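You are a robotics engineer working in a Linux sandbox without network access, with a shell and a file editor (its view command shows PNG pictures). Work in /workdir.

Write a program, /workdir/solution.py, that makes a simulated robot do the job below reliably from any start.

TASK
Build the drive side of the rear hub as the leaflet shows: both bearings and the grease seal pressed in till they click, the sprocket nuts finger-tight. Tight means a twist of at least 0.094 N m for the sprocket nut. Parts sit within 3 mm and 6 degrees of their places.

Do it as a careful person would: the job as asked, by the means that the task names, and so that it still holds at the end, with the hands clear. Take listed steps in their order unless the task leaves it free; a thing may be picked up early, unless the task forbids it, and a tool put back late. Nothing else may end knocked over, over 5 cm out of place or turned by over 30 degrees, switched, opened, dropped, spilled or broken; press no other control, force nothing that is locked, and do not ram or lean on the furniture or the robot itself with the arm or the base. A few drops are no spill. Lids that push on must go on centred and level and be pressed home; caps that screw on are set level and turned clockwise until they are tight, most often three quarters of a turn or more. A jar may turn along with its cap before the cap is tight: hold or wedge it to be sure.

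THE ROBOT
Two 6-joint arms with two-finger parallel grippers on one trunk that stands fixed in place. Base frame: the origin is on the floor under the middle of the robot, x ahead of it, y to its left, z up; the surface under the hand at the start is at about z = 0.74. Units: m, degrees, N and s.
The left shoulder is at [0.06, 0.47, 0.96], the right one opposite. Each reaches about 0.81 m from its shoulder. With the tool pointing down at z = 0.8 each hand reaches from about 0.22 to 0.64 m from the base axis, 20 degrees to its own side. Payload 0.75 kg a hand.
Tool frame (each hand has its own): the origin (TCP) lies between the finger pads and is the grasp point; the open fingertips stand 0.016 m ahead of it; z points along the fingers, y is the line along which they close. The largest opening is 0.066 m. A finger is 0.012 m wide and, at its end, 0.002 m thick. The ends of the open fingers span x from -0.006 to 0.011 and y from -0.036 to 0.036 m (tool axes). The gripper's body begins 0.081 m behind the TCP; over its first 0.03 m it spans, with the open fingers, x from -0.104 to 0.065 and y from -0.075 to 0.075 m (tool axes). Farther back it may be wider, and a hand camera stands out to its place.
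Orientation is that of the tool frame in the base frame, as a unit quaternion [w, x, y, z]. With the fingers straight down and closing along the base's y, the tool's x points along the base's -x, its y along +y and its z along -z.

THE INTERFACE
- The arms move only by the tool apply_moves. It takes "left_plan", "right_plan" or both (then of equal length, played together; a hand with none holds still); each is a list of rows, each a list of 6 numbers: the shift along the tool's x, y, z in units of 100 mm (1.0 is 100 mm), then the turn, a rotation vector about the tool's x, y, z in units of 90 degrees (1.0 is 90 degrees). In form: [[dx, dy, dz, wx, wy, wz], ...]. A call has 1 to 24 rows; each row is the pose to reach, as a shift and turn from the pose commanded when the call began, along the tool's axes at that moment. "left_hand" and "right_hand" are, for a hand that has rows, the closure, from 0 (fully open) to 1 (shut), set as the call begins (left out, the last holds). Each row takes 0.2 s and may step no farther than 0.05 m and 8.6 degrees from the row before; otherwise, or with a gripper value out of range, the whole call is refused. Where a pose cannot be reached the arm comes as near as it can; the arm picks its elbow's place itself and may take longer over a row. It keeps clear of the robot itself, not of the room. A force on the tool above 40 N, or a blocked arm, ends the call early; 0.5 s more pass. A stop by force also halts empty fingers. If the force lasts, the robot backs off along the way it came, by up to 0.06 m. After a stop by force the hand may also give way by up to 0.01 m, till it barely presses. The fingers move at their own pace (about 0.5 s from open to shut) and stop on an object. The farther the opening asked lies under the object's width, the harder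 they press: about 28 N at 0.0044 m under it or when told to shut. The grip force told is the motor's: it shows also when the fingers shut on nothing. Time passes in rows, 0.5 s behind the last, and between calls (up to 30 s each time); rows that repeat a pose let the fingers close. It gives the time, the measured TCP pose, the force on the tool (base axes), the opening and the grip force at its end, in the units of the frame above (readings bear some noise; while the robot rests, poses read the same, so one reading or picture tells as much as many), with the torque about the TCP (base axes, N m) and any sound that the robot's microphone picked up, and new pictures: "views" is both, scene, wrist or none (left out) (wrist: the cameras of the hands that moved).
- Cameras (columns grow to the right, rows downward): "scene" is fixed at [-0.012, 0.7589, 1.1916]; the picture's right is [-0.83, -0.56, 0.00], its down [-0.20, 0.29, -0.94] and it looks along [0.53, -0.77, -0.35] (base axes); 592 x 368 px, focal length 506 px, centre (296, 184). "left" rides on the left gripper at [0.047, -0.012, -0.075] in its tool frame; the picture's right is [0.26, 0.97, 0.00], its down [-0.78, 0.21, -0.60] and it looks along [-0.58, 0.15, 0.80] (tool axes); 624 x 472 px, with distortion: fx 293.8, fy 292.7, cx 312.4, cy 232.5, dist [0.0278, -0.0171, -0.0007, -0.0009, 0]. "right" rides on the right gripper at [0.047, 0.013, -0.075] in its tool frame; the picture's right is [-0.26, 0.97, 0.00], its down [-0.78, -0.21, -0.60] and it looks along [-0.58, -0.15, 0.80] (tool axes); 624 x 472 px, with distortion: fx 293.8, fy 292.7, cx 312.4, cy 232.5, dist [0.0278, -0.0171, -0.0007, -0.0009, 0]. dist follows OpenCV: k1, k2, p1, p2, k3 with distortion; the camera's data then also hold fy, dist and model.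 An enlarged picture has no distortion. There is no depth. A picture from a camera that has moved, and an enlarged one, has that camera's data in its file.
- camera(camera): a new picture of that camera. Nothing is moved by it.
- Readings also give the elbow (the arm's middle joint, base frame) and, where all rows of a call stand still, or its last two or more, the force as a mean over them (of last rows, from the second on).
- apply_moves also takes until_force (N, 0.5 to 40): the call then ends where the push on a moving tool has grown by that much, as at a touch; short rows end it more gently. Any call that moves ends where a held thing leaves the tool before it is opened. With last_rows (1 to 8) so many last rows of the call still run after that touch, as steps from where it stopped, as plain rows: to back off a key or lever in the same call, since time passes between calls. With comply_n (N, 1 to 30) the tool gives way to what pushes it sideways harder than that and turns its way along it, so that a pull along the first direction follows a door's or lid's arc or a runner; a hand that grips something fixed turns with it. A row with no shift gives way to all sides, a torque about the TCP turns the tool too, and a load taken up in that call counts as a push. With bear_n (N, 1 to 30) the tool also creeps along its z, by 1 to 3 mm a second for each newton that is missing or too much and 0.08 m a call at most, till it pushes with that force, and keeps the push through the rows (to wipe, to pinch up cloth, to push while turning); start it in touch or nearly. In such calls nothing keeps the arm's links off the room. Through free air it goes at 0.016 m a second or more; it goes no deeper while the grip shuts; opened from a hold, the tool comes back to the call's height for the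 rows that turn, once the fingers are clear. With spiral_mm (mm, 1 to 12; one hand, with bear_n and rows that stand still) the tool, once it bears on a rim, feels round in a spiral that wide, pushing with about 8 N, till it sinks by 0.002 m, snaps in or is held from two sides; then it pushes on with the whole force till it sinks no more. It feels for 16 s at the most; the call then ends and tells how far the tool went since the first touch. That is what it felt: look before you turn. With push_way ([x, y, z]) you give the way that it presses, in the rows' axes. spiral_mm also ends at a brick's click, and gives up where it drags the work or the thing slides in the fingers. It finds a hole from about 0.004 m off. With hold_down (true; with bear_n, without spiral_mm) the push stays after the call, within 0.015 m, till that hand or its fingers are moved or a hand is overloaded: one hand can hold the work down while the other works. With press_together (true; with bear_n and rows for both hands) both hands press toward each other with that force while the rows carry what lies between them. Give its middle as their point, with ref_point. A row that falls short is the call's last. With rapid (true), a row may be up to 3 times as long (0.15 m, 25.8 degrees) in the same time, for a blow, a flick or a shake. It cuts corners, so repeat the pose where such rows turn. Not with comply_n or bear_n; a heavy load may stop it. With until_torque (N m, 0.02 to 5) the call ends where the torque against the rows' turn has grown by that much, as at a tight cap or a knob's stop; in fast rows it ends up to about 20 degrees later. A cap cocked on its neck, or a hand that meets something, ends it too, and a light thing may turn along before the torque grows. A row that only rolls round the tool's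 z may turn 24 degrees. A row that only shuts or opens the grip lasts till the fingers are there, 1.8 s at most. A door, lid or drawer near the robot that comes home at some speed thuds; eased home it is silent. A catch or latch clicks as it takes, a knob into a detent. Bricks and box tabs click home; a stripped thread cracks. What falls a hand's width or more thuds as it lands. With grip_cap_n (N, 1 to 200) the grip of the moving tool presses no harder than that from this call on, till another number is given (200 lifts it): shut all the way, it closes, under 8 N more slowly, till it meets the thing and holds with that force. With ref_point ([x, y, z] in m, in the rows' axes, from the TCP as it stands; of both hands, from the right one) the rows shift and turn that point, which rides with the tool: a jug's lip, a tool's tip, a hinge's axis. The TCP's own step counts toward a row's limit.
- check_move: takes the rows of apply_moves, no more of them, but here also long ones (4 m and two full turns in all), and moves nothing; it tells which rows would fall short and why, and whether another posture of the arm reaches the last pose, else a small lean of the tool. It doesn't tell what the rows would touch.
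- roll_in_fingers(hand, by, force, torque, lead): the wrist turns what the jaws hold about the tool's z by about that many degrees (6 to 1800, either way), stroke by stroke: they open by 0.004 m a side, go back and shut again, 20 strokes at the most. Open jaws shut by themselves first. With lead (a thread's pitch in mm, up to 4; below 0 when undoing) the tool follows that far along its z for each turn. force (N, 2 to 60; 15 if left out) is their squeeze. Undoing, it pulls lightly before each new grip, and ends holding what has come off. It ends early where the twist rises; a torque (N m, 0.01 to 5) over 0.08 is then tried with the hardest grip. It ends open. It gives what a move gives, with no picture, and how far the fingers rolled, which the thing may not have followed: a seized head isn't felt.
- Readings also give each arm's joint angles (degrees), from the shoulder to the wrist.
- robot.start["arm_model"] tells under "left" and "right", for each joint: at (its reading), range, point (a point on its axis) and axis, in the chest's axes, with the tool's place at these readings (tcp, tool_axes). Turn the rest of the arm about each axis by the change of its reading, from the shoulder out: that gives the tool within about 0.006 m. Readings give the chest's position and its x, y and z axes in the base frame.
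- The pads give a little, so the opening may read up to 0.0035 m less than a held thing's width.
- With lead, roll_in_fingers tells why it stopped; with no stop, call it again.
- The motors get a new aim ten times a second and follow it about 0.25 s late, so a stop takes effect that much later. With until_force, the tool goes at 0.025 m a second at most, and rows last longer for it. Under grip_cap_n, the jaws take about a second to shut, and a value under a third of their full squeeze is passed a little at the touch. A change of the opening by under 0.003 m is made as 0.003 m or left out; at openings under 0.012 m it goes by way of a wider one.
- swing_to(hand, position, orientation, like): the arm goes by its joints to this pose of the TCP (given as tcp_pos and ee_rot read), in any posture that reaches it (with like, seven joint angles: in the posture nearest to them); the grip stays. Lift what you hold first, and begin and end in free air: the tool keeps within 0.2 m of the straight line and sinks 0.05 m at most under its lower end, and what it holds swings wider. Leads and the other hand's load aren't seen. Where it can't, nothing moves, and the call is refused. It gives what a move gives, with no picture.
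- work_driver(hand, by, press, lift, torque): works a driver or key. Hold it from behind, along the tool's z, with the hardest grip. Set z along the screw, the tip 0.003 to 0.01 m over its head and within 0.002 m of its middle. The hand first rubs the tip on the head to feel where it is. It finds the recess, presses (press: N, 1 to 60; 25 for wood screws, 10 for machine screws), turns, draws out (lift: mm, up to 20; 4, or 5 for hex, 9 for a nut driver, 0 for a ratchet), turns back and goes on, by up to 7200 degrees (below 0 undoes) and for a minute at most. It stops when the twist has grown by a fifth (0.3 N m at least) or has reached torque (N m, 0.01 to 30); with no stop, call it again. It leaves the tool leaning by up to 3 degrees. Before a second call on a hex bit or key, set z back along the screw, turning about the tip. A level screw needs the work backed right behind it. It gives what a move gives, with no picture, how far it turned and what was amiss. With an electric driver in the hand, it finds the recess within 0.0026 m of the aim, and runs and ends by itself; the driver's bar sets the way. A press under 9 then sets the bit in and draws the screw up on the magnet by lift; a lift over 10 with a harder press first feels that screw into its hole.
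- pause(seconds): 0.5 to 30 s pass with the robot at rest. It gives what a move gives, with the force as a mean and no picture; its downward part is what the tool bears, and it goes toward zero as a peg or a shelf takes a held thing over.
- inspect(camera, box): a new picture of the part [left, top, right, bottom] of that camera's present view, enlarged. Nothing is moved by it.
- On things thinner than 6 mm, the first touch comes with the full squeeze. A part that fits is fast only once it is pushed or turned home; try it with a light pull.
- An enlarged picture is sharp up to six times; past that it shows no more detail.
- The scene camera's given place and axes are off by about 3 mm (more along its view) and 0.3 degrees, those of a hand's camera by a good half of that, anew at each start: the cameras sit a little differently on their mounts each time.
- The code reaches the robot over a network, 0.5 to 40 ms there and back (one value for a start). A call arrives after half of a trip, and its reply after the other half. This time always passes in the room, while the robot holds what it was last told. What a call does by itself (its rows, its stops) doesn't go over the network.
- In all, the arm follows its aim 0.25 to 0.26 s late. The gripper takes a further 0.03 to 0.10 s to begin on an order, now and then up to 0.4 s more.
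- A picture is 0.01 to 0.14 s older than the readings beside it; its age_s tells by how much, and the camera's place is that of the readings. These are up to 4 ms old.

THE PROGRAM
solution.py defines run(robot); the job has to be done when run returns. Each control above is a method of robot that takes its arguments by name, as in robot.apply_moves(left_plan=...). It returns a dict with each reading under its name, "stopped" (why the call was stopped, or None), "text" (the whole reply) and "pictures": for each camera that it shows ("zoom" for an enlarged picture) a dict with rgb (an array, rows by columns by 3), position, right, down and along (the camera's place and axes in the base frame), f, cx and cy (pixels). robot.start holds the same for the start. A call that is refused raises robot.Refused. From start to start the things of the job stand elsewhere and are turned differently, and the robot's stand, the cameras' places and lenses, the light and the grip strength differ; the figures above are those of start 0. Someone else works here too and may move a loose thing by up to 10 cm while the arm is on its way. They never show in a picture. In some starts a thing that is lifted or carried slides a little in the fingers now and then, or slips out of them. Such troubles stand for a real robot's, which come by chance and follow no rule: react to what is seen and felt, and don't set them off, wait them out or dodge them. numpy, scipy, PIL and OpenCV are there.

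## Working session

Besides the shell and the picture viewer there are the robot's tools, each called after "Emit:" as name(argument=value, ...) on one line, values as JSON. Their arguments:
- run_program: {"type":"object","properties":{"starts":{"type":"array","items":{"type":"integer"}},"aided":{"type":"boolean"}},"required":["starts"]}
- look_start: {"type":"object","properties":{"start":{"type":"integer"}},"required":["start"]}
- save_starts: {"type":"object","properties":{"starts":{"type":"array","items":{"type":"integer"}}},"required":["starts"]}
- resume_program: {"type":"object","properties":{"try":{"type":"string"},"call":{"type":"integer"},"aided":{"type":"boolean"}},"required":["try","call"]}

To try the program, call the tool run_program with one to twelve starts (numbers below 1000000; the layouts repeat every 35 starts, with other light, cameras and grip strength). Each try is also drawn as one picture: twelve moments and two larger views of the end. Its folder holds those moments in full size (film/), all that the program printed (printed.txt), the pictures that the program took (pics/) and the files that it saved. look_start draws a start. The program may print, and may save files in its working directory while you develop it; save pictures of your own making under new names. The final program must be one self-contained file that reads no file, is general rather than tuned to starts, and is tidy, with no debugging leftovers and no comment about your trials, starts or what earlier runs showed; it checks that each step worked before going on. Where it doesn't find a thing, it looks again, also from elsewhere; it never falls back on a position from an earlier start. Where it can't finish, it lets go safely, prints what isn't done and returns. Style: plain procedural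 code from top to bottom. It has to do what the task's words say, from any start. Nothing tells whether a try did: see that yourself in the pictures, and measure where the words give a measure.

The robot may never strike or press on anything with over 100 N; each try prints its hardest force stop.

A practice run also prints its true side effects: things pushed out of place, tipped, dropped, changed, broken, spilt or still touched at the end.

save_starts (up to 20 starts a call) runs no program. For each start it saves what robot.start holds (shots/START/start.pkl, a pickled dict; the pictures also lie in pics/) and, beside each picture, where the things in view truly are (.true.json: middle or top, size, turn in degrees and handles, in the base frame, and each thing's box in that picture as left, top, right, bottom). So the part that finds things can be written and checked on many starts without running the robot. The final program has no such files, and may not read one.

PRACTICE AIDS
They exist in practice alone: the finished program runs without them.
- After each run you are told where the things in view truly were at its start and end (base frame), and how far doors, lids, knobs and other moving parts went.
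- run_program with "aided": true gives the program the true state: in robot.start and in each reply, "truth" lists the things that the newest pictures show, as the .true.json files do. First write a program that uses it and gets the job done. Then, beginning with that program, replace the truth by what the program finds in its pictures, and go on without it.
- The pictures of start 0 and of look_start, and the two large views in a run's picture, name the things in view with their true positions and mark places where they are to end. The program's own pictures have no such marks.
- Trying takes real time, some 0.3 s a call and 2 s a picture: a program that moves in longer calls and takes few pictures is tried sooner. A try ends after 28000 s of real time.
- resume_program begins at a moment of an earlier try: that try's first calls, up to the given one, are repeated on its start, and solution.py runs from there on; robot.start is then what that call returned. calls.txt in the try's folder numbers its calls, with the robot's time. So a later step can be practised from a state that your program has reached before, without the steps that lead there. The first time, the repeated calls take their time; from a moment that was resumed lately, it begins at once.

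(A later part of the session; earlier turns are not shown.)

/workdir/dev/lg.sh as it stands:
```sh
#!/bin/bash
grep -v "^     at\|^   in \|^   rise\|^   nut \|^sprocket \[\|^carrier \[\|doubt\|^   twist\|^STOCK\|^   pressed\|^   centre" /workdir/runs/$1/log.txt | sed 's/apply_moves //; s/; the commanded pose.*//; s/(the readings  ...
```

Emit:
run_program(starts=[32,33,34,79,80,88,57,75,87,72,70,71])

```text
start 32: the program ran to its end; ended at 2313 s after 1380 calls; force stops 0; side effects: none; picture: runs/076_start32/film.png
truly, at the start (base frame, m): distance tube middle [0.743, 0.279, 0.75], turned -90.0 degrees; sealing ring middle [0.65, 0.3, 0.765], turned -90.0 degrees; cush rubber middle [0.377, 0.114, 0.755], turned -10.0 degrees; cush rubber middle [0.39, 0.205, 0.759], turned -168.0 degrees; cush rubber middle [0.612, 0.138, 0.759], turned 117.0 degrees; cush rubber middle [0.556, 0.359, 0.759], turned 96.0 degrees; flanged sleeve middle [0.551, 0.218, 0.756], turned -117.0 degrees; sprocket carrier middle [0.625, -0.185, 0.769], turned -90.0 degrees; axle collar middle [0.724, 0.187, 0.752], turned 90.0 degrees; rear sprocket middle [0.473, -0.27, 0.762], turned -90.0 degrees; hub bearing middle [0.625, 0.202, 0.755], turned 176.0 degrees; carrier bearing middle [0.71, -0.343, 0.752], turned 55.0 degrees; grease seal middle [0.375, -0.278, 0.749], turned 4.0 degrees; sprocket nut middle [0.529, -0.109, 0.754], turned 100.0 degrees; sprocket nut middle [0.394, -0.083, 0.754], turned 145.0 degrees; sprocket nut middle [0.481, 0.257, 0.754], turned 123.0 degrees
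truly, at the end (base frame, m): distance tube middle [0.578, 0.0, 0.798], turned 38.0 degrees; sprocket carrier middle [0.578, 0.0, 0.837], turned -91.0 degrees; axle collar middle [0.578, 0.0, 0.859], turned -106.0 degrees; rear sprocket middle [0.578, 0.001, 0.842], turned -1.0 degrees; carrier bearing middle [0.578, 0.0, 0.843], turned 81.0 degrees; grease seal middle [0.578, 0.0, 0.853], turned -142.0 degrees; sprocket nut middle [0.528, 0.001, 0.85], turned 33.0 degrees; sprocket nut middle [0.577, -0.05, 0.85], turned 69.0 degrees; sprocket nut middle [0.628, 0.0, 0.85], turned -52.0 degrees; sprocket nut middle [0.578, 0.05, 0.85], turned 53.0 degrees
real 3797 done 17 | The drive side of the hub is built.

start 33: the program ran to its end; ended at 2588 s after 1681 calls; force stops 1, the hardest at 40 N; side effects: none; picture: runs/076_start33/film.png
truly, at the start (base frame, m): distance tube middle [0.643, 0.242, 0.772], turned 104.0 degrees; sealing ring middle [0.6, 0.35, 0.765], turned -90.0 degrees; cush rubber middle [0.495, 0.2, 0.759], turned -90.0 degrees; cush rubber middle [0.449, 0.264, 0.759], turned -66.0 degrees; cush rubber middle [0.476, 0.332, 0.759], turned -87.0 degrees; cush rubber middle [0.495, 0.386, 0.759], turned -90.0 degrees; flanged sleeve middle [0.329, 0.148, 0.752], turned -145.0 degrees; sprocket carrier middle [0.575, -0.135, 0.769], turned -90.0 degrees; axle collar middle [0.368, 0.257, 0.759], turned -33.0 degrees; rear sprocket middle [0.423, -0.22, 0.762], turned -90.0 degrees; hub bearing middle [0.622, 0.293, 0.755], turned 107.0 degrees; carrier bearing middle [0.602, -0.231, 0.755], turned -88.0 degrees; grease seal middle [0.327, -0.154, 0.749], turned -64.0 degrees; sprocket nut middle [0.667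, 0.114, 0.745], turned -170.0 degrees; sprocket nut middle [0.526, 0.162, 0.754], turned -135.0 degrees; sprocket nut middle [0.373, 0.111, 0.754], turned -19.0 degrees
truly, at the end (base frame, m): sprocket carrier middle [0.53, 0.051, 0.837], turned -90.0 degrees; axle collar middle [0.53, 0.051, 0.859], turned 31.0 degrees; rear sprocket middle [0.53, 0.051, 0.842], turned 0.0 degrees; grease seal middle [0.53, 0.051, 0.853], turned 174.0 degrees; sprocket nut middle [0.58, 0.051, 0.85], turned 18.0 degrees; sprocket nut middle [0.53, 0.001, 0.85], turned -111.0 degrees; sprocket nut middle [0.48, 0.051, 0.85], turned -134.0 degrees; sprocket nut middle [0.53, 0.101, 0.85], turned -111.0 degrees; bearing driver middle [0.39, 0.35, 0.78], turned -90.0 degrees
real 3842 done 17 | The drive side of the hub is built.

start 34: the program ran to its end; ended at 2927 s after 1824 calls; force stops 0; side effects: none; picture: runs/076_start34/film.png
truly, at the start (base frame, m): distance tube middle [0.638, 0.297, 0.75], turned -90.0 degrees; sealing ring middle [0.55, 0.45, 0.765], turned -90.0 degrees; cush rubber middle [0.33, 0.167, 0.759], turned -89.0 degrees; cush rubber middle [0.559, 0.321, 0.759], turned 171.0 degrees; cush rubber middle [0.445, 0.424, 0.759], turned -90.0 degrees; cush rubber middle [0.461, 0.476, 0.759], turned 83.0 degrees; flanged sleeve middle [0.305, 0.306, 0.756], turned -7.0 degrees; sprocket carrier middle [0.574, -0.026, 0.769], turned -171.0 degrees; axle collar middle [0.552, 0.389, 0.759], turned -177.0 degrees; rear sprocket middle [0.373, -0.12, 0.762], turned -90.0 degrees; hub bearing middle [0.464, 0.285, 0.755], turned 174.0 degrees; carrier bearing middle [0.54, -0.177, 0.755], turned -102.0 degrees; grease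 seal middle [0.402, -0.005, 0.753], turned 94.0 degrees; sprocket nut middle [0.612, 0.15, 0.747], turned 92.0 degrees; sprocket nut middle [0.324, 0.398, 0.754], turned -21.0 degrees; sprocket nut middle [0.34, 0.016, 0.754], turned -27.0 degrees
truly, at the end (base frame, m): sprocket carrier middle [0.48, 0.151, 0.837], turned 88.0 degrees; axle collar middle [0.48, 0.15, 0.859], turned -163.0 degrees; rear sprocket middle [0.479, 0.151, 0.842], turned -93.0 degrees; carrier bearing middle [0.48, 0.151, 0.843], turned 167.0 degrees; grease seal middle [0.48, 0.151, 0.853], turned 25.0 degrees; sprocket nut middle [0.53, 0.149, 0.85], turned 111.0 degrees; sprocket nut middle [0.478, 0.101, 0.85], turned 154.0 degrees; sprocket nut middle [0.481, 0.201, 0.85], turned 98.0 degrees; bearing driver middle [0.34, 0.45, 0.78], turned -90.0 degrees; rear hub middle [0.48, 0.15, 0.813], turned -90.0 degrees; hub job board middle [0.445, 0.15, 0.754], turned -90.0 degrees
real 3920 done 17 | The drive side of the hub is built.

start 79: the program ran to its end; ended at 2320 s after 1489 calls; force stops 1, the hardest at 40 N; side effects: none; picture: runs/076_start79/film.png
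truly, at the start (base frame, m): distance tube middle [0.589, 0.349, 0.772], turned -174.0 degrees; sealing ring middle [0.6, 0.4, 0.765], turned -90.0 degrees; cush rubber middle [0.566, 0.239, 0.759], turned -152.0 degrees; cush rubber middle [0.495, 0.312, 0.759], turned -90.0 degrees; cush rubber middle [0.495, 0.374, 0.759], turned -90.0 degrees; cush rubber middle [0.316, 0.383, 0.754], turned 8.0 degrees; flanged sleeve middle [0.463, 0.436, 0.756], turned -53.0 degrees; sprocket carrier middle [0.575, -0.085, 0.769], turned -90.0 degrees; axle collar middle [0.357, 0.157, 0.759], turned -146.0 degrees; rear sprocket middle [0.423, -0.17, 0.762], turned -90.0 degrees; hub bearing middle [0.633, 0.277, 0.755], turned 75.0 degrees; carrier bearing middle [0.61, -0.215, 0.755], turned -90.0 degrees; grease seal middle [0.549, -0.225, 0.753], turned 158.0 degrees; sprocket nut middle [0.665, 0.112, 0.746], turned -133.0 degrees; sprocket nut middle [0.371, -0.008, 0.754], turned 67.0 degrees; sprocket nut middle [0.327, 0.091, 0.746], turned -137.0 degrees
truly, at the end (base frame, m): cush rubber middle [0.497, 0.44, 0.759], turned 1.0 degrees; sprocket carrier middle [0.531, 0.099, 0.837], turned 87.0 degrees; axle collar middle [0.531, 0.099, 0.859], turned -167.0 degrees; rear sprocket middle [0.531, 0.099, 0.842], turned -93.0 degrees; carrier bearing middle [0.531, 0.099, 0.843], turned -120.0 degrees; grease seal middle [0.531, 0.099, 0.853], turned 125.0 degrees; sprocket nut middle [0.665, 0.112, 0.746], turned -133.0 degrees; sprocket nut middle [0.534, 0.149, 0.85], turned 38.0 degrees; sprocket nut middle [0.528, 0.049, 0.85], turned -19.0 degrees; sprocket nut middle [0.481, 0.102, 0.85], turned -156.0 degrees; bearing driver middle [0.39, 0.4, 0.78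], turned -90.0 degrees
real 3375 done 16 | Not done: nut

start 80: the program ran to its end; ended at 1282 s after 1089 calls; force stops 223, the hardest at 63 N; side effects: hub body was pushed out of place; picture: runs/076_start80/film.png
truly, at the start (base frame, m): distance tube middle [0.321, 0.227, 0.772], turned -16.0 degrees; sealing ring middle [0.55, 0.45, 0.765], turned -90.0 degrees; cush rubber middle [0.327, 0.318, 0.759], turned 151.0 degrees; cush rubber middle [0.384, 0.374, 0.759], turned 180.0 degrees; cush rubber middle [0.612, 0.214, 0.754], turned 178.0 degrees; cush rubber middle [0.445, 0.486, 0.759], turned -90.0 degrees; flanged sleeve middle [0.41, 0.442, 0.756], turned 37.0 degrees; sprocket carrier middle [0.555, -0.041, 0.769], turned -50.0 degrees; axle collar middle [0.297, 0.384, 0.759], turned -89.0 degrees; rear sprocket middle [0.373, -0.12, 0.762], turned -90.0 degrees; hub bearing middle [0.555, 0.397, 0.755], turned 65.0 degrees; carrier bearing middle [0.56, -0.165, 0.755], turned -90.0 degrees; grease seal middle [0.485, -0.165, 0.753], turned -90.0 degrees; sprocket nut middle [0.381, 0.508, 0.754], turned -30.0 degrees; sprocket nut middle [0.554, 0.334, 0.754], turned 153.0 degrees; sprocket nut middle [0.312, 0.181, 0.754], turned 12.0 degrees
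truly, at the end (base frame, m): sealing ring middle [0.494, 0.338, 0.83], turned 10.0 degrees; cush rubber middle [0.515, 0.377, 0.819], turned 63.0 degrees; cush rubber middle [0.456, 0.359, 0.819], turned 151.0 degrees; cush rubber middle [0.533, 0.317, 0.819], turned -29.0 degrees; cush rubber middle [0.472, 0.3, 0.819], turned -119.0 degrees; flanged sleeve middle [0.597, 0.366, 0.769], turned 115.0 degrees; sprocket carrier middle [0.557, -0.043, 0.769], turned -52.0 degrees; axle collar middle [0.298, 0.383, 0.759], turned -89.0 degrees; rear sprocket middle [0.373, -0.122, 0.762], turned -90.0 degrees; hub bearing middle [0.494, 0.339, 0.828], turned 22.0 degrees; carrier bearing middle [0.56, -0.167, 0.755], turned -90.0 degrees; grease seal middle [0.485, -0.167, 0.753], turned -90.0 degrees; sprocket nut middle [0.382, 0.506, 0.754], turned -30.0 degrees; sprocket nut middle [0.624, 0.278, 0.745], turned 61.0 degrees; sprocket nut middle [0.313, 0.18, 0.754], turned 12.0 degrees; sprocket nut middle [0.383, -0.015, 0.754], turned 80.0 degrees
real 2593 done 7 | Not done: sleeve, carrier, carrier bearing, seal, collar, sprocket, nut, nut, nut, nut

start 88: the program ran to its end; ended at 2322 s after 1444 calls; force stops 0; side effects: none; picture: runs/076_start88/film.png
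truly, at the start (base frame, m): distance tube middle [0.316, 0.002, 0.772], turned -128.0 degrees; sealing ring middle [0.55, 0.25, 0.765], turned -90.0 degrees; cush rubber middle [0.445, 0.1, 0.759], turned -90.0 degrees; cush rubber middle [0.41, 0.154, 0.759], turned 82.0 degrees; cush rubber middle [0.445, 0.224, 0.759], turned -90.0 degrees; cush rubber middle [0.442, 0.314, 0.759], turned 95.0 degrees; flanged sleeve middle [0.35, 0.052, 0.756], turned 108.0 degrees; sprocket carrier middle [0.542, -0.27, 0.769], turned -91.0 degrees; axle collar middle [0.272, 0.17, 0.752], turned 91.0 degrees; rear sprocket middle [0.373, -0.32, 0.762], turned -90.0 degrees; hub bearing middle [0.58, 0.203, 0.755], turned -113.0 degrees; carrier bearing middle [0.589, -0.462, 0.746], turned -173.0 degrees; grease seal middle [0.324, -0.374, 0.753], turned -102.0 degrees; sprocket nut middle [0.297, 0.057, 0.754], turned 53.0 degrees; sprocket nut middle [0.306, -0.065, 0.754], turned -14.0 degrees; sprocket nut middle [0.317, -0.034, 0.754], turned -168.0 degrees
truly, at the end (base frame, m): distance tube middle [0.48, -0.049, 0.798], turned -94.0 degrees; sealing ring middle [0.48, -0.05, 0.83], turned -43.0 degrees; cush rubber middle [0.435, -0.048, 0.819], turned 178.0 degrees; cush rubber middle [0.525, -0.051, 0.819], turned -1.0 degrees; cush rubber middle [0.482, -0.005, 0.819], turned 89.0 degrees; cush rubber middle [0.478, -0.095, 0.819], turned -91.0 degrees; flanged sleeve middle [0.48, -0.049, 0.841], turned 33.0 degrees; sprocket carrier middle [0.48, -0.049, 0.837], turned -3.0 degrees; axle collar middle [0.48, -0.049, 0.859], turned 7.0 degrees; rear sprocket middle [0.48, -0.05, 0.842], turned -92.0 degrees; hub bearing middle [0.48, -0.05, 0.828],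 turned -84.0 degrees; grease seal middle [0.48, -0.049, 0.853], turned -59.0 degrees; sprocket nut middle [0.482, 0.001, 0.85], turned -29.0 degrees; sprocket nut middle [0.43, -0.047, 0.85], turned -103.0 degrees; sprocket nut middle [0.477, -0.099, 0.85], turned -115.0 degrees; sprocket nut middle [0.562, -0.047, 0.765], turned 43.0 degrees
real 3404 done 16 | Not done: nut

start 57: the program ran to its end; ended at 2290 s after 1480 calls; force stops 0; side effects: none; picture: runs/076_start57/film.png
truly, at the start (base frame, m): distance tube middle [0.306, 0.222, 0.75], turned -90.0 degrees; sealing ring middle [0.6, 0.45, 0.765], turned -90.0 degrees; cush rubber middle [0.489, 0.289, 0.759], turned 97.0 degrees; cush rubber middle [0.447, 0.372, 0.759], turned -79.0 degrees; cush rubber middle [0.495, 0.424, 0.759], turned -90.0 degrees; cush rubber middle [0.48, 0.498, 0.759], turned 59.0 degrees; flanged sleeve middle [0.577, 0.396, 0.756], turned -170.0 degrees; sprocket carrier middle [0.575, -0.035, 0.769], turned -90.0 degrees; axle collar middle [0.328, 0.374, 0.754], turned 171.0 degrees; rear sprocket middle [0.423, -0.12, 0.762], turned -90.0 degrees; hub bearing middle [0.636, 0.38, 0.755], turned 16.0 degrees; carrier bearing middle [0.628, -0.159, 0.755], turned -90.0 degrees; grease seal middle [0.52, -0.202, 0.753], turned 173.0 degrees; sprocket nut middle [0.354, 0.274, 0.754], turned -65.0 degrees; sprocket nut middle [0.367, 0.053, 0.754], turned -158.0 degrees; sprocket nut middle [0.564, 0.3, 0.754], turned 78.0 degrees
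truly, at the end (base frame, m): sprocket carrier middle [0.529, 0.151, 0.837], turned 179.0 degrees; axle collar middle [0.529, 0.15, 0.859], turned -96.0 degrees; rear sprocket middle [0.529, 0.15, 0.842], turned -91.0 degrees; grease seal middle [0.529, 0.151, 0.853], turned -21.0 degrees; sprocket nut middle [0.528, 0.101, 0.85], turned 126.0 degrees; sprocket nut middle [0.579, 0.149, 0.85], turned 69.0 degrees; bearing driver middle [0.39, 0.45, 0.78], turned -90.0 degrees
real 3583 done 17 | The drive side of the hub is built.

start 75: the program ran to its end; ended at 2258 s after 1408 calls; force stops 0; side effects: none; picture: runs/076_start75/film.png
truly, at the start (base frame, m): distance tube middle [0.638, 0.154, 0.772], turned -176.0 degrees; sealing ring middle [0.65, 0.3, 0.765], turned -90.0 degrees; cush rubber middle [0.504, 0.162, 0.759], turned -27.0 degrees; cush rubber middle [0.47, -0.119, 0.759], turned 91.0 degrees; cush rubber middle [0.551, 0.325, 0.759], turned 139.0 degrees; cush rubber middle [0.381, 0.268, 0.756], turned -7.0 degrees; flanged sleeve middle [0.455, -0.034, 0.756], turned -157.0 degrees; sprocket carrier middle [0.644, -0.193, 0.769], turned 29.0 degrees; axle collar middle [0.379, 0.063, 0.754], turned -83.0 degrees; rear sprocket middle [0.473, -0.27, 0.762], turned -90.0 degrees; hub bearing middle [0.706, 0.27, 0.753], turned 62.0 degrees; carrier bearing middle [0.66, -0.315, 0.755], turned -90.0 degrees; grease seal middle [0.557, -0.325, 0.753], turned 154.0 degrees; sprocket nut middle [0.67, 0.131, 0.754], turned -163.0 degrees; sprocket nut middle [0.453, 0.186, 0.754], turned -25.0 degrees; sprocket nut middle [0.393, 0.133, 0.754], turned 10.0 degrees
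truly, at the end (base frame, m): distance tube middle [0.579, -0.001, 0.798], turned 155.0 degrees; sealing ring middle [0.579, -0.001, 0.83], turned -87.0 degrees; cush rubber middle [0.58, 0.044, 0.819], turned 89.0 degrees; cush rubber middle [0.534, 0.001, 0.819], turned 179.0 degrees; cush rubber middle [0.577, -0.046, 0.819], turned -91.0 degrees; cush rubber middle [0.623, -0.002, 0.819], turned -1.0 degrees; flanged sleeve middle [0.579, -0.001, 0.841], turned -174.0 degrees; sprocket carrier middle [0.578, -0.001, 0.837], turned 89.0 degrees; axle collar middle [0.578, -0.001, 0.859], turned 70.0 degrees; rear sprocket middle [0.578, -0.001, 0.842], turned -1.0 degrees; hub bearing middle [0.579, -0.001, 0.828], turned 50.0 degrees; grease seal middle [0.578, -0.001, 0.853], turned -108.0 degrees; sprocket nut middle [0.528, 0.001, 0.85], turned -89.0 degrees; sprocket nut middle [0.58, 0.049, 0.85], turned 103.0 degrees; sprocket nut middle [0.628, -0.002, 0.85], turned -40.0 degrees; bearing driver middle [0.44, 0.3, 0.78], turned -90.0 degrees
real 3678 done 17 | The drive side of the hub is built.

start 87: the program ran to its end; ended at 2223 s after 1406 calls; force stops 2, the hardest at 40 N; side effects: none; picture: runs/076_start87/film.png
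truly, at the start (base frame, m): distance tube middle [0.731, 0.411, 0.75], turned -89.0 degrees; sealing ring middle [0.65, 0.35, 0.765], turned -90.0 degrees; cush rubber middle [0.545, 0.2, 0.759], turned -90.0 degrees; cush rubber middle [0.545, 0.262, 0.759], turned -90.0 degrees; cush rubber middle [0.454, 0.277, 0.759], turned -69.0 degrees; cush rubber middle [0.545, 0.386, 0.759], turned -90.0 degrees; flanged sleeve middle [0.481, 0.205, 0.756], turned 172.0 degrees; sprocket carrier middle [0.625, -0.135, 0.769], turned -90.0 degrees; axle collar middle [0.721, 0.269, 0.752], turned -89.0 degrees; rear sprocket middle [0.473, -0.22, 0.762], turned -90.0 degrees; hub bearing middle [0.384, 0.201, 0.753], turned 128.0 degrees; carrier bearing middle [0.659, -0.251, 0.755], turned 72.0 degrees; grease seal middle [0.516, -0.37, 0.744], turned 48.0 degrees; sprocket nut middle [0.671, 0.227, 0.754], turned -32.0 degrees; sprocket nut middle [0.626, 0.201, 0.754], turned 92.0 degrees; sprocket nut middle [0.404, 0.089, 0.754], turned -151.0 degrees
truly, at the end (base frame, m): sprocket carrier middle [0.58, 0.051, 0.837], turned -92.0 degrees; axle collar middle [0.58, 0.051, 0.859], turned 45.0 degrees; rear sprocket middle [0.58, 0.051, 0.842], turned -2.0 degrees; grease seal middle [0.58, 0.051, 0.853], turned -5.0 degrees; sprocket nut middle [0.63, 0.049, 0.85], turned -117.0 degrees; bearing driver middle [0.44, 0.351, 0.78], turned -90.0 degrees
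real 3626 done 17 | The drive side of the hub is built.

start 72: the program ran to its end; ended at 2532 s after 1756 calls; force stops 0; side effects: none; picture: runs/076_start72/film.png
truly, at the start (base frame, m): distance tube middle [0.691, 0.291, 0.75], turned -88.0 degrees; sealing ring middle [0.6, 0.4, 0.765], turned -90.0 degrees; cush rubber middle [0.584, 0.318, 0.759], turned 45.0 degrees; cush rubber middle [0.495, 0.312, 0.759], turned -90.0 degrees; cush rubber middle [0.464, 0.408, 0.759], turned 140.0 degrees; cush rubber middle [0.391, 0.247, 0.759], turned 111.0 degrees; flanged sleeve middle [0.388, 0.34, 0.756], turned -111.0 degrees; sprocket carrier middle [0.59, -0.124, 0.769], turned -79.0 degrees; axle collar middle [0.672, 0.335, 0.752], turned 91.0 degrees; rear sprocket middle [0.423, -0.17, 0.762], turned -90.0 degrees; hub bearing middle [0.329, 0.164, 0.751], turned 109.0 degrees; carrier bearing middle [0.545, -0.24, 0.755], turned 54.0 degrees; grease seal middle [0.475, -0.237, 0.753], turned -82.0 degrees; sprocket nut middle [0.533, 0.44, 0.754], turned -140.0 degrees; sprocket nut middle [0.508, 0.346, 0.754], turned -84.0 degrees; sprocket nut middle [0.41, 0.132, 0.754], turned -91.0 degrees
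truly, at the end (base frame, m): sprocket carrier middle [0.53, 0.101, 0.837], turned 0.0 degrees; axle collar middle [0.53, 0.101, 0.859], turned -80.0 degrees; rear sprocket middle [0.529, 0.101, 0.842], turned -90.0 degrees; grease seal middle [0.53, 0.101, 0.853], turned 112.0 degrees; sprocket nut middle [0.53, 0.151, 0.85], turned 135.0 degrees; sprocket nut middle [0.53, 0.051, 0.85], turned -4.0 degrees; sprocket nut middle [0.58, 0.101, 0.85], turned -120.0 degrees; sprocket nut middle [0.48, 0.101, 0.85], turned 107.0 degrees; bearing driver middle [0.39, 0.4, 0.78], turned -90.0 degrees
real 3821 done 17 | The drive side of the hub is built.

start 70: the program ran to its end; ended at 2383 s after 1527 calls; force stops 0; side effects: none; picture: runs/076_start70/film.png
truly, at the start (base frame, m): distance tube middle [0.63, 0.356, 0.772], turned -63.0 degrees; sealing ring middle [0.6, 0.3, 0.765], turned -90.0 degrees; cush rubber middle [0.46, 0.147, 0.759], turned 121.0 degrees; cush rubber middle [0.473, 0.337, 0.759], turned -98.0 degrees; cush rubber middle [0.503, 0.24, 0.759], turned 101.0 degrees; cush rubber middle [0.393, 0.245, 0.759], turned 92.0 degrees; flanged sleeve middle [0.356, 0.146, 0.756], turned -144.0 degrees; sprocket carrier middle [0.575, -0.185, 0.769], turned -90.0 degrees; axle collar middle [0.346, 0.085, 0.759], turned 137.0 degrees; rear sprocket middle [0.423, -0.27, 0.762], turned -90.0 degrees; hub bearing middle [0.643, 0.251, 0.755], turned 49.0 degrees; carrier bearing middle [0.657, -0.305, 0.753], turned -119.0 degrees; grease seal middle [0.517, -0.301, 0.753], turned 2.0 degrees; sprocket nut middle [0.404, 0.067, 0.754], turned -90.0 degrees; sprocket nut middle [0.351, -0.093, 0.754], turned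 -132.0 degrees; sprocket nut middle [0.561, 0.16, 0.754], turned -86.0 degrees
truly, at the end (base frame, m): distance tube middle [0.53, 0.0, 0.798], turned -64.0 degrees; sealing ring middle [0.53, 0.0, 0.83], turned -150.0 degrees; cush rubber middle [0.532, 0.045, 0.819], turned 89.0 degrees; cush rubber middle [0.529, -0.045, 0.819], turned -91.0 degrees; cush rubber middle [0.575, -0.001, 0.819], turned -1.0 degrees; cush rubber middle [0.486, 0.002, 0.819], turned 179.0 degrees; flanged sleeve middle [0.53, 0.0, 0.841], turned 73.0 degrees; sprocket carrier middle [0.53, 0.001, 0.837], turned -91.0 degrees; axle collar middle [0.53, 0.0, 0.859], turned 63.0 degrees; rear sprocket middle [0.53, 0.001, 0.842], turned 89.0 degrees; hub bearing middle [0.53, 0.0, 0.828], turned 34.0 degrees; grease seal middle [0.53, 0.001, 0.853], turned -98.0 degrees; sprocket nut middle [0.531, 0.051, 0.85], turned -179.0 degrees; sprocket nut middle [0.48, 0.002, 0.85], turned 141.0 degrees; sprocket nut middle [0.53, -0.049, 0.85], turned -93.0 degrees; sprocket nut middle [0.58, 0.0, 0.85], turned 64.0 degrees
real 3881 done 17 | The drive side of the hub is built.

start 71: the program ran to its end; ended at 2430 s after 1489 calls; force stops 0; side effects: none; picture: runs/076_start71/film.png
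truly, at the start (base frame, m): distance tube middle [0.356, 0.171, 0.772], turned 154.0 degrees; sealing ring middle [0.55, 0.4, 0.765], turned -90.0 degrees; cush rubber middle [0.445, 0.25, 0.759], turned -90.0 degrees; cush rubber middle [0.489, 0.302, 0.759], turned -91.0 degrees; cush rubber middle [0.445, 0.374, 0.759], turned -90.0 degrees; cush rubber middle [0.445, 0.436, 0.759], turned -90.0 degrees; flanged sleeve middle [0.273, 0.319, 0.75], turned 25.0 degrees; sprocket carrier middle [0.525, -0.085, 0.769], turned -90.0 degrees; axle collar middle [0.377, 0.344, 0.759], turned -89.0 degrees; rear sprocket middle [0.373, -0.17, 0.762], turned -90.0 degrees; hub bearing middle [0.606, 0.307, 0.753], turned 154.0 degrees; carrier bearing middle [0.604, -0.254, 0.754], turned -46.0 degrees; grease seal middle [0.459, -0.22, 0.753], turned -76.0 degrees; sprocket nut middle [0.342, 0.466, 0.754], turned -159.0 degrees; sprocket nut middle [0.353, 0.005, 0.754], turned 11.0 degrees; sprocket nut middle [0.516, 0.235, 0.754], turned 123.0 degrees
truly, at the end (base frame, m): sprocket carrier middle [0.479, 0.102, 0.837], turned -91.0 degrees; axle collar middle [0.479, 0.101, 0.859], turned 137.0 degrees; rear sprocket middle [0.479, 0.102, 0.842], turned -1.0 degrees; carrier bearing middle [0.479, 0.102, 0.843], turned -59.0 degrees; grease seal middle [0.479, 0.102, 0.853], turned -142.0 degrees; sprocket nut middle [0.529, 0.1, 0.85], turned 85.0 degrees; sprocket nut middle [0.478, 0.052, 0.85], turned -18.0 degrees; bearing driver middle [0.339, 0.4, 0.78], turned -90.0 degrees
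real 3754 done 17 | The drive side of the hub is built.
```

```bash
cd /workdir; dev/lg.sh 076_start79 200 | head -120
```

```text
== tube left [59 250 0] t 0 -> [0 0 26] t 0 cost 0.2 3.2
 seen tube 0.98 143 [1.2 -0.2 2 -0.2 -1 -0 ]
DONE tube call 152 f7
== hub bearing left [103 177 0] t 0 -> [0 0 74] t 0 cost 0.2 1.3
 seen hub bearing 0.99 369 [0.1 -0 1.7 0 -0.4 -0 ]
 !! 208 heard: snap
 seen hub bearing 1.0 366 [0.1 0 0.4 0 -0.2 0 ]
DONE hub bearing call 213 f20
== rubber left [36 139 0] t 0 -> [-44 0 61] t 0 cost 0.3 2.0
 seen rubber 0.91 398 [0 0.8 1 0.1 -0.5 -1 ]
DONE rubber call 241 f27
== rubber left [-35 275 0] t 0 -> [0 44 61] t 0 cost 0.3 2.0
 seen rubber 0.93 353 [-1.3 0.6 0.9 0.4 0.1 0.6]
DONE rubber call 269 f34
== rubber left [-35 212 0] t 0 -> [44 0 74] t 8 cost 0.8 2.4
 !! 281 (left hand): LEFT
 PICK FAILED 0.0 True
 refound ['rubber [-38, 202, 10] t0 0.97'] call 288 f35
== rubber left [-38 202 0] t 0 -> [0 -44 61] t 0 cost 0.9 2.8
 seen rubber 0.93 380 [0.8 -0.8 1 -0.1 -0 1 ]
DONE rubber call 321 f42
== rubber left [-204 284 5] t 91 -> [-143 139 8] t 38 cost 0.2 5.6
 refound ['rubber [-140, 139, 10] t0 0.99'] call 344 f45
== rubber left [-140 139 0] t 0 -> [-146 4 0] t 0 cost 0.2 0.2
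 refound ['rubber [-146, 5, 10] t0 0.98'] call 368 f48
== rubber left [-146 5 0] t 0 -> [44 0 74] t 8 cost 0.5 2.3
 seen rubber 0.92 305 [0.7 -0.2 0.8 0 0.2 0.5]
DONE rubber call 395 f55
== O-ring left [69 300 14] t 0 -> [0 0 80] t 0 cost 1.8 2.1
 seen O-ring 0.84 153 [0.7 2.2 0.5 -1.4 0.8 -0 ]
DONE O-ring call 430 f69
== sleeve left [-67 336 0] t 0 -> [0 0 86] t 0 cost 0.2 0.2
 seen sleeve 0.99 210 [0.3 -0 0.2 0.1 0 0 ]
DONE sleeve call 454 f76
== nut left [-159 -108 0] t 0 -> [-132 -32 0] t 0 cost 0.2 0.2
 refound ['nut [-132, -31, 5] t0 0.89'] call 481 f79
== carrier right [45 -186 0] t 0 -> [-146 -131 0] t 0 cost 0.6 0.5
 refound ['carrier [-145, -130, 20] t0 0.94'] call 512 f82
== carrier left [-145 -130 0] t 0 -> [0 0 69] t 0 cost 0.2 0.2
 seen carrier 0.97 944 [-0.9 -1.9 4.8 -1.3 3.6 -0.1]
 seen carrier 0.9 720 [-2.1 -1.8 6 -2.3 3.7 0 ]
 seen carrier 0.9 719 [-2.8 -2.1 5.3 -3 2.7 0.9]
 seen carrier 0.94 744 [-2.7 -2.3 3.9 2.9 -1.2 0.6]
 seen carrier 0.89 792 [-2 -1.4 2.4 0.7 -1.3 0.4]
 seen carrier 0.89 862 [-1.8 -1.3 2.4 0.8 -1.2 0.3]
 seen carrier 0.9 870 [-0.2 -0 0.9 -0.1 -0.1 -0.1]
DONE carrier call 646 f108
== carrier bearing right [80 -315 0] t 0 -> [-0 0 89] t 0 cost 2.3 4.8
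 seen carrier bearing 0.99 347 [0.2 -0 1.6 0.1 0.3 -0 ]
 !! 693 heard: snap
 seen carrier bearing 0.97 381 [0 0.1 0.6 0.2 0 0 ]
DONE carrier bearing call 698 f119
== seal right [19 -326 0] t 0 -> [-0 0 101] t 0 cost 3.5 3.1
 seen seal 1.0 307 [0 -0.4 1.7 0 0.1 0 ]
 !! 740 heard: snap
 seen seal 1.0 326 [0.1 0 0.9 0 0.2 0 ]
DONE seal call 745 f130
== collar left [-173 57 0] t 0 -> [0 0 100] t 0 cost 0.2 0.4
 seen collar 0.99 188 [0.2 -0.2 1.4 0.2 0.3 -0 ]
DONE collar call 775 f137
== sprocket right [-107 -271 10] t 0 -> [-177 -147 0] t 0 cost 0.2 0.2
 refound ['sprocket [-177, -149, 3] t0 0.94'] call 802 f140
== sprocket left [-177 -149 0] t 0 -> [-0 0 91] t 0 cost 1.0 3.0
 seen sprocket 0.99 328 [-0.1 0 -0.2 -0 0.1 -0.1]
DONE sprocket call 830 f148
== nut left [-179 -43 0] t 0 -> [-50 -0 105] t 0 cost 0.2 0.2
 seen nut 0.97 208 [0.4 -0.2 0.6 0.3 0.4 0.8]
== screw left [-50 0] 36 60 tilt 21 bank 0 toe 3.0
DONE nut call 1003 f156
== nut left [-132 -31 0] t 0 -> [1 50 105] t 0 cost 0.2 0.2
 seen nut 0.94 213 [0.1 0 0.1 0.2 0.3 -1.7]
== screw left [-0 50] 40 60 tilt 27 bank 0 toe 3.0
DONE nut call 1161 f164
== nut left [-199 -9 -3] t 90 -> [-2 -50 105] t 0 cost 1.4 2.5
 seen nut 0.96 192 [-0.3 0.5 0.2 0.1 -0.3 0.4]
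== screw left [-3 -50] 348 60 tilt 24 bank 0 toe 3.0
DONE nut call 1338 f172
== free nut [136 12 -2] None ('left', ([-0.2, 1 , 0 ]), ([-21., 80., 32., -57., 43., 127]))
 refound ['nut [136, 12, -2] t90 0.91'] call 1345 f176
== free nut [136 12 -2] None ('left', ([-0.2, 1 , 0 ]), ([-21., 80., 32., -57., 42., 127]))
 refound ['nut [136, 12, -2] t90 0.90'] call 1353 f180
== free nut [136 12 -2] None ('left', ([-0.2, 1 , 0 ]), ([-21., 80., 32., -57., 42., 127]))
 refound ['nut [136, 12, -2] t90 0.90'] call 1360 f184
== free nut [136 12 -2] None ('left', ([-0.2, 1 , 0 ]), ([-21., 80., 32., -57., 42., 127]))
 !! 1361 (left hand): FORCE 40 N 
 refound ['nut [136, 12, -2] t89 0.89'] call 1416 f188
== free nut [136 12 -2] None None
 refound ['nut [136, 12, -2] t90 0.95'] call 1421 f188
== free nut [136 12 -2] None None
 refound ['nut [136, 12, -2] t90 0.91'] call 1427 f188
== free nut [136 12 -2] None ('left', ([0.2, 1 , 0 ]), ([-19., 80., 37., -71., 38., -149]))
 refound ['nut [135, 12, -2] t90 0.89'] call 1443 f189
== free nut [135 12 -2] None None
 refound ['nut [135, 12, -2] t90 0.91'] call 1446 f189
== free nut [135 12 -2] None None
 refound ['nut [135, 12, -2] t90 0.89'] call 1449 f189
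== free nut [135 12 -2] None None
 refound ['nut [135, 12, -2] t90 0.89'] call 1452 f189
== free nut [135 12 -2] None None
 refound ['nut [135, 12, -2] t90 0.89'] call 1455 f189
== free nut [135 12 -2] None None
 refound ['nut [135, 12, -2] t90 0.89'] call 1458 f189
== free nut [135 12 -2] None None
 refound ['nut [135, 12, -2] t90 0.91'] call 1461 f189
== free nut [135 12 -2] None None
 refound ['nut [135, 13, -2] t90 0.91'] call 1466 f189
== free nut [135 13 -2] None None
 refound ['nut [135, 12, -3] t90 0.89'] call 1469 f189
== free nut [135 12 -3] None None
 refound ['nut [135, 12, -2] t90 0.90'] call 1475 f189
== free nut [135 12 -2] None None
 refound ['nut [135, 12, -2] t90 0.91'] call 1478 f189
== free nut [135 12 -2] None None
 refound ['nut [135, 12, -2] t90 0.89'] call 1481 f189
== free nut [135 12 -2] None None
 refound ['nut [135, 12, -2] t90 0.91'] call 1484 f189
== free nut [135 12 -2] None None
 refound ['nut [136, 12, -2] t90 0.89'] call 1487 f189
FAILED nut call 1487 f189
Not done: nut
```

```bash
cd /workdir; dev/lg.sh 076_start80 200 | awk '!/FORCE/ || n++<12' | head -120
```

```text
== tube left [-159 77 0] t 0 -> [0 0 26] t 0 cost 0.2 3.2
 seen tube 0.93 138 [0.1 0.5 2.1 -0 -0.3 -0 ]
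DONE tube call 157 f8
== hub bearing left [74 248 0] t 0 -> [0 0 74] t 0 cost 0.2 1.3
 seen hub bearing 0.97 343 [0 -0.1 1.6 -0.2 0.3 -0 ]
 !! 200 heard: snap
 seen hub bearing 1.0 334 [0.1 0 0.4 -0 -0 -0 ]
DONE hub bearing call 205 f18
== rubber left [-153 168 0] t 0 -> [0 -44 61] t 0 cost 0.3 2.0
 seen rubber 0.92 400 [-0.9 -0.2 1 -0.1 0.1 -1.1]
DONE rubber call 233 f25
== rubber left [-36 337 0] t 0 -> [0 44 61] t 0 cost 0.3 2.0
 seen rubber 0.93 290 [-1.5 0.9 0.8 -0.2 -0.1 1.6]
DONE rubber call 261 f32
== rubber left [-96 224 0] t 0 -> [44 -0 61] t 0 cost 0.3 2.0
 seen rubber 0.86 372 [1.1 1.2 1.3 0.5 -2.6 0.4]
DONE rubber call 289 f39
== rubber left [129 64 -4] t 25 -> [-44 -0 74] t 8 cost 0.4 1.4
 seen rubber 0.95 354 [-0.6 -0.1 0.9 -0.1 0.3 0.8]
DONE rubber call 314 f46
== O-ring left [70 300 14] t 0 -> [0 0 80] t 0 cost 2.1 2.4
 !! 341 (left hand): FORCE 40 N 
 seen O-ring 0.81 63 [-0.9 -2.2 -1.5 -0.9 0.1 -0 ]
DONE O-ring call 345 f60
== sleeve left [-71 292 0] t 0 -> [0 0 86] t 0 cost 0.2 0.2
 !! 346 (left hand): FORCE 40 N 
 !! 348 (left hand): FORCE 40 N 
 !! 350 (left hand): FORCE 40 N 
 !! 352 (left hand): FORCE 40 N 
 PICK FAILED 27.0 False
 !! 354 (left hand): FORCE 40 N 
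 !! 356 (left hand): FORCE 40 N 
 !! 358 (left hand): FORCE 40 N 
 !! 360 (left hand): FORCE 40 N 
 !! 362 (left hand): FORCE 40 N 
 !! 364 (left hand): FORCE 40 N 
 !! 366 (left hand): FORCE 40 N 
 refound [] call 579 f60
 !! 581 left hand out of reach, approached as far as the arm can: row 1 (row 1: joint 2 at its end (1 is at the shoulder); short by 0.03 m and 4.0 degrees)
 !! 726 (left hand): LEFT
== sleeve left [-73 293 0] t 1 -> [0 0 86] t 0 cost 0.2 0.2
 SET DOWN FAILED 15.4
 refound ['sleeve [-47, 270, 7] t0 0.95'] call 778 f63
== sleeve left [-47 270 0] t 0 -> [0 0 86] t 0 cost 0.2 0.2
 PICK FAILED 65.7 False
 refound ['sleeve [-47, 270, 7] t0 0.91'] call 788 f63
== sleeve left [-47 270 0] t 0 -> [0 0 86] t 0 cost 0.2 0.2
 PICK FAILED 25.1 False
 refound ['sleeve [-46, 269, 7] t0 0.97'] call 805 f64
== free sleeve [-46 269 7] ('left', (0.02300010143618117, 0.0)) None
 refound ['sleeve [-46, 270, 7] t0 0.96'] call 815 f64
== sleeve left [-46 270 0] t 0 -> [0 0 86] t 0 cost 0.2 0.2
 PICK FAILED 23.9 False
 refound ['sleeve [-46, 269, 7] t0 0.97'] call 827 f65
== sleeve left [-46 269 0] t 0 -> [0 0 86] t 0 cost 0.2 0.2
 PICK FAILED 65.9 False
 refound ['sleeve [-46, 269, 7] t0 0.94'] call 838 f65
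== sleeve left [-46 269 0] t 0 -> [0 0 86] t 0 cost 0.2 0.2
 PICK FAILED 24.2 False
 refound ['sleeve [-45, 270, 7] t0 0.94'] call 852 f66
== free sleeve [-45 270 7] ('left', (0.022991743019135313, 0.0)) ('left', ([-1., 0., 0]), ([-5., 39., 96., -6., 53., -36]))
 !! 862 (left hand): LEFT
 refound ['sleeve [-46, 270, 7] t0 0.97'] call 867 f67
== sleeve left [-46 270 0] t 0 -> [0 0 86] t 0 cost 0.2 0.2
 PICK FAILED 24.4 False
 refound ['sleeve [-45, 270, 7] t0 0.94'] call 879 f68
== sleeve left [-45 270 0] t 0 -> [0 0 86] t 0 cost 0.2 0.2
 PICK FAILED 65.7 False
 refound ['sleeve [-46, 270, 7] t0 0.91'] call 889 f68
== sleeve left [-46 270 0] t 0 -> [0 0 86] t 0 cost 0.2 0.2
 PICK FAILED 25.1 False
 refound ['sleeve [-45, 269, 7] t0 0.97'] call 900 f69
== free sleeve [-45 269 7] ('left', (0.02287350058170795, 0.0)) None
 refound ['sleeve [-46, 269, 7] t0 0.93'] call 911 f69
== sleeve left [-46 269 0] t 0 -> [0 0 86] t 0 cost 0.2 0.2
 SET DOWN FAILED 15.4
 refound ['sleeve [16, 292, 7] t1 0.98'] call 950 f72
== sleeve left [16 292 0] t 1 -> [0 0 86] t 0 cost 0.2 0.2
 PICK FAILED 23.4 False
 refound ['sleeve [16, 292, 7] t1 0.99'] call 963 f73
== sleeve left [16 292 0] t 1 -> [0 0 86] t 0 cost 0.2 0.2
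 PICK FAILED 65.7 False
 refound ['sleeve [16, 291, 7] t0 0.97'] call 972 f73
== sleeve left [16 291 0] t 0 -> [0 0 86] t 0 cost 0.2 0.2
 PICK FAILED 24.8 False
 refound ['sleeve [16, 291, 7] t0 0.89'] call 988 f74
== free sleeve [16 291 7] ('left', (0.02299218986063989, 0.0)) ('left', ([-1., 0., 0]), ([-1., 40., 95., -11., 39., -100]))
 refound ['sleeve [-8, 288, 10] t106 0.81'] call 1001 f75
== sleeve left [-2 290 12] t 106 -> [0 0 86] t 0 cost 6.2 2.9
 SET DOWN FAILED 15.4
 refound ['sleeve [93, 405, -4] t106 0.78'] call 1051 f78
== free sleeve [93 405 -4] ('left', (0.019172062853882926, 0.0)) None
 !! 1063 (left hand): the arm was blocked (hand on something outside)
 !! 1066 (left hand): the arm was blocked (hand on something outside)
 refound ['sleeve [117, 216, 15] t106 0.80'] call 1087 f93
FAILED sleeve call 1087 f93
Not done: sleeve, carrier, carrier bearing, seal, collar, sprocket, nut, nut, nut, nut
```

```bash
cd /workdir; dev/lg.sh 076_start88 200 | sed -n '/DONE sprocket/,$p' | head -80; sed -n '/== O-ring/,/PICK FAILED/p' runs/076_start80/log.txt | cut -c1-330 | head -40; ls runs/076_start80 | grep stop | head
```

```text
DONE sprocket call 674 f130
== nut right [-174 -14 0] t 0 -> [-51 -0 105] t 0 cost 0.2 0.2
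 seen nut 0.92 206 [0.1 0.2 0.6 0.1 0.2 -0.4]
== screw right [-51 -1] 32 60 tilt 24 bank 0 toe 3.0
DONE nut call 844 f138
== nut right [-163 16 0] t 0 -> [-2 -50 105] t 0 cost 0.2 0.2
 seen nut 0.92 207 [-0.1 0.3 0.4 -0 0.2 -0.9]
== screw right [-2 -50] 24 60 tilt 24 bank 0 toe 3.0
DONE nut call 1005 f146
== nut right [-183 107 0] t 0 -> [1 50 105] t 0 cost 0.3 0.3
 seen nut 0.82 226 [0.1 -0.1 1.4 0.1 0.1 -2.1]
== screw left [-0 50] 340 60 tilt 27 bank 0 toe 3.0
DONE nut call 1162 f154
== free nut [144 -13 -4] None ('right', ([0.2, -1 , 0 ]), ([26., 80., 35., 56., 40., 158]))
 refound ['nut [142, -25, -3] t90 0.84'] call 1181 f155
== free nut [142 -25 -3] ('right', (0.016730475496630398, 0.0)) None
 refound ['nut [144, -8, -2] t90 0.84'] call 1196 f156
== free nut [144 -8 -2] None ('right', ([-0.5, -0.9, 0 ]), ([28., 80., 31., 46., 44., -122]))
 refound ['nut [141, -9, -2] t90 0.85'] call 1211 f157
== free nut [141 -9 -2] ('right', (0.016062826295508773, -0.02)) None
 refound ['nut [163, -4, -2] t91 0.89'] call 1227 f158
== free nut [163 -4 -2] None ('right', ([0.2, -1 , 0 ]), ([29., 80., 31., 44., 33., -17]))
 refound ['nut [168, -10, -4] t0 0.90'] call 1241 f159
== free nut [168 -10 -4] None ('right', ([0.2, -1 , 0 ]), ([29., 80., 31., 38., 33., 76]))
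 refound ['nut [167, -21, -2] t90 0.88'] call 1257 f160
== free nut [167 -21 -2] ('right', (0.016896859855330765, 0.01)) None
 !! 1267 (right hand): LEFT
 refound [] call 1354 f162
FAILED nut call 1443 f162
Not done: nut
== O-ring left [ 70. 300.  14.] t 0 -> [ 0.  0. 80.] t 0 cost 2.1 2.4 tilt 25 25 w 4.0 rise 6
   in [-1.2 -0.1 -1.2] [-4.2  1.3 -6.5] 3.5
   rise 1.5 4.5
  !! 341 apply_moves stopped in row 7 (left hand): the force on the tool passed its limit at 40 N (the readings are from after the stop); the commanded pose is now the measured one
     at ['follow', 'slide', 'let_go', 'set_down', 'move_part', 'fit_part'] left [0.441, 0.1463, 0.8522] [45.5, 25.2, 0.0, 100.0, -22.8, 35.5, -49.2] [3.0, -3.8, -1.9] 0.0146
   seen O-ring 0.81 63 [-0.9 -2.2 -1.5 -0.9  0.1 -0. ]
DONE O-ring sim 564 real 1183 call 345 f60
== sleeve left [-71. 292.   0.] t 0 -> [ 0.  0. 86.] t 0 cost 0.2 0.2 tilt 12 12 w 16.6 rise 0
  !! 346 apply_moves stopped in row 4 (left hand): the force on the tool passed its limit at 40 N (the readings are from after the stop); the commanded pose is now the measured one
     at ['follow', 'travel', 'approach', 'pick_up', 'move_part', 'fit_part'] left [0.4377, 0.1481, 0.8673] [46.0, 24.6, 0.0, 96.8, -20.7, 42.8, -45.1] [-19.0, 12.7, 9.9] 0.0267
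  !! 348 apply_moves stopped in row 4 (left hand): the force on the tool passed its limit at 40 N (the readings are from after the stop); the commanded pose is now the measured one
     at ['follow', 'slide', 'travel', 'approach', 'pick_up', 'move_part'] left [0.4371, 0.1497, 0.8693] [45.7, 24.5, 0.0, 96.2, -19.3, 44.2, -45.3] [-4.9, 3.1, -5.4] 0.0269
  !! 350 apply_moves stopped in row 5 (left hand): the force on the tool passed its limit at 40 N (the readings are from after the stop); the commanded pose is now the measured one
     at ['follow', 'travel', 'approach', 'pick_up', 'move_part', 'fit_part'] left [0.4287, 0.1564, 0.8806] [45.9, 24.3, 0.0, 93.0, -17.2, 52.8, -45.8] [-8.7, 4.2, 5.7] 0.0269
  !! 352 apply_moves stopped in row 4 (left hand): the force on the tool passed its limit at 40 N (the readings are from after the stop); the commanded pose is now the measured one
     at ['follow', 'slide', 'travel', 'approach', 'pick_up', 'move_part'] left [0.4269, 0.1586, 0.883] [45.7, 24.2, 0.0, 92.4, -16.0, 54.6, -46.0] [-3.6, 2.5, -3.1] 0.027
   PICK FAILED 27.0 False
stop1016.png
stop1019.png
stop1022.png
stop1025.png
stop1029.png
stop1031.png
stop1033.png
stop1063.png
stop1066.png
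stop1075.png
```

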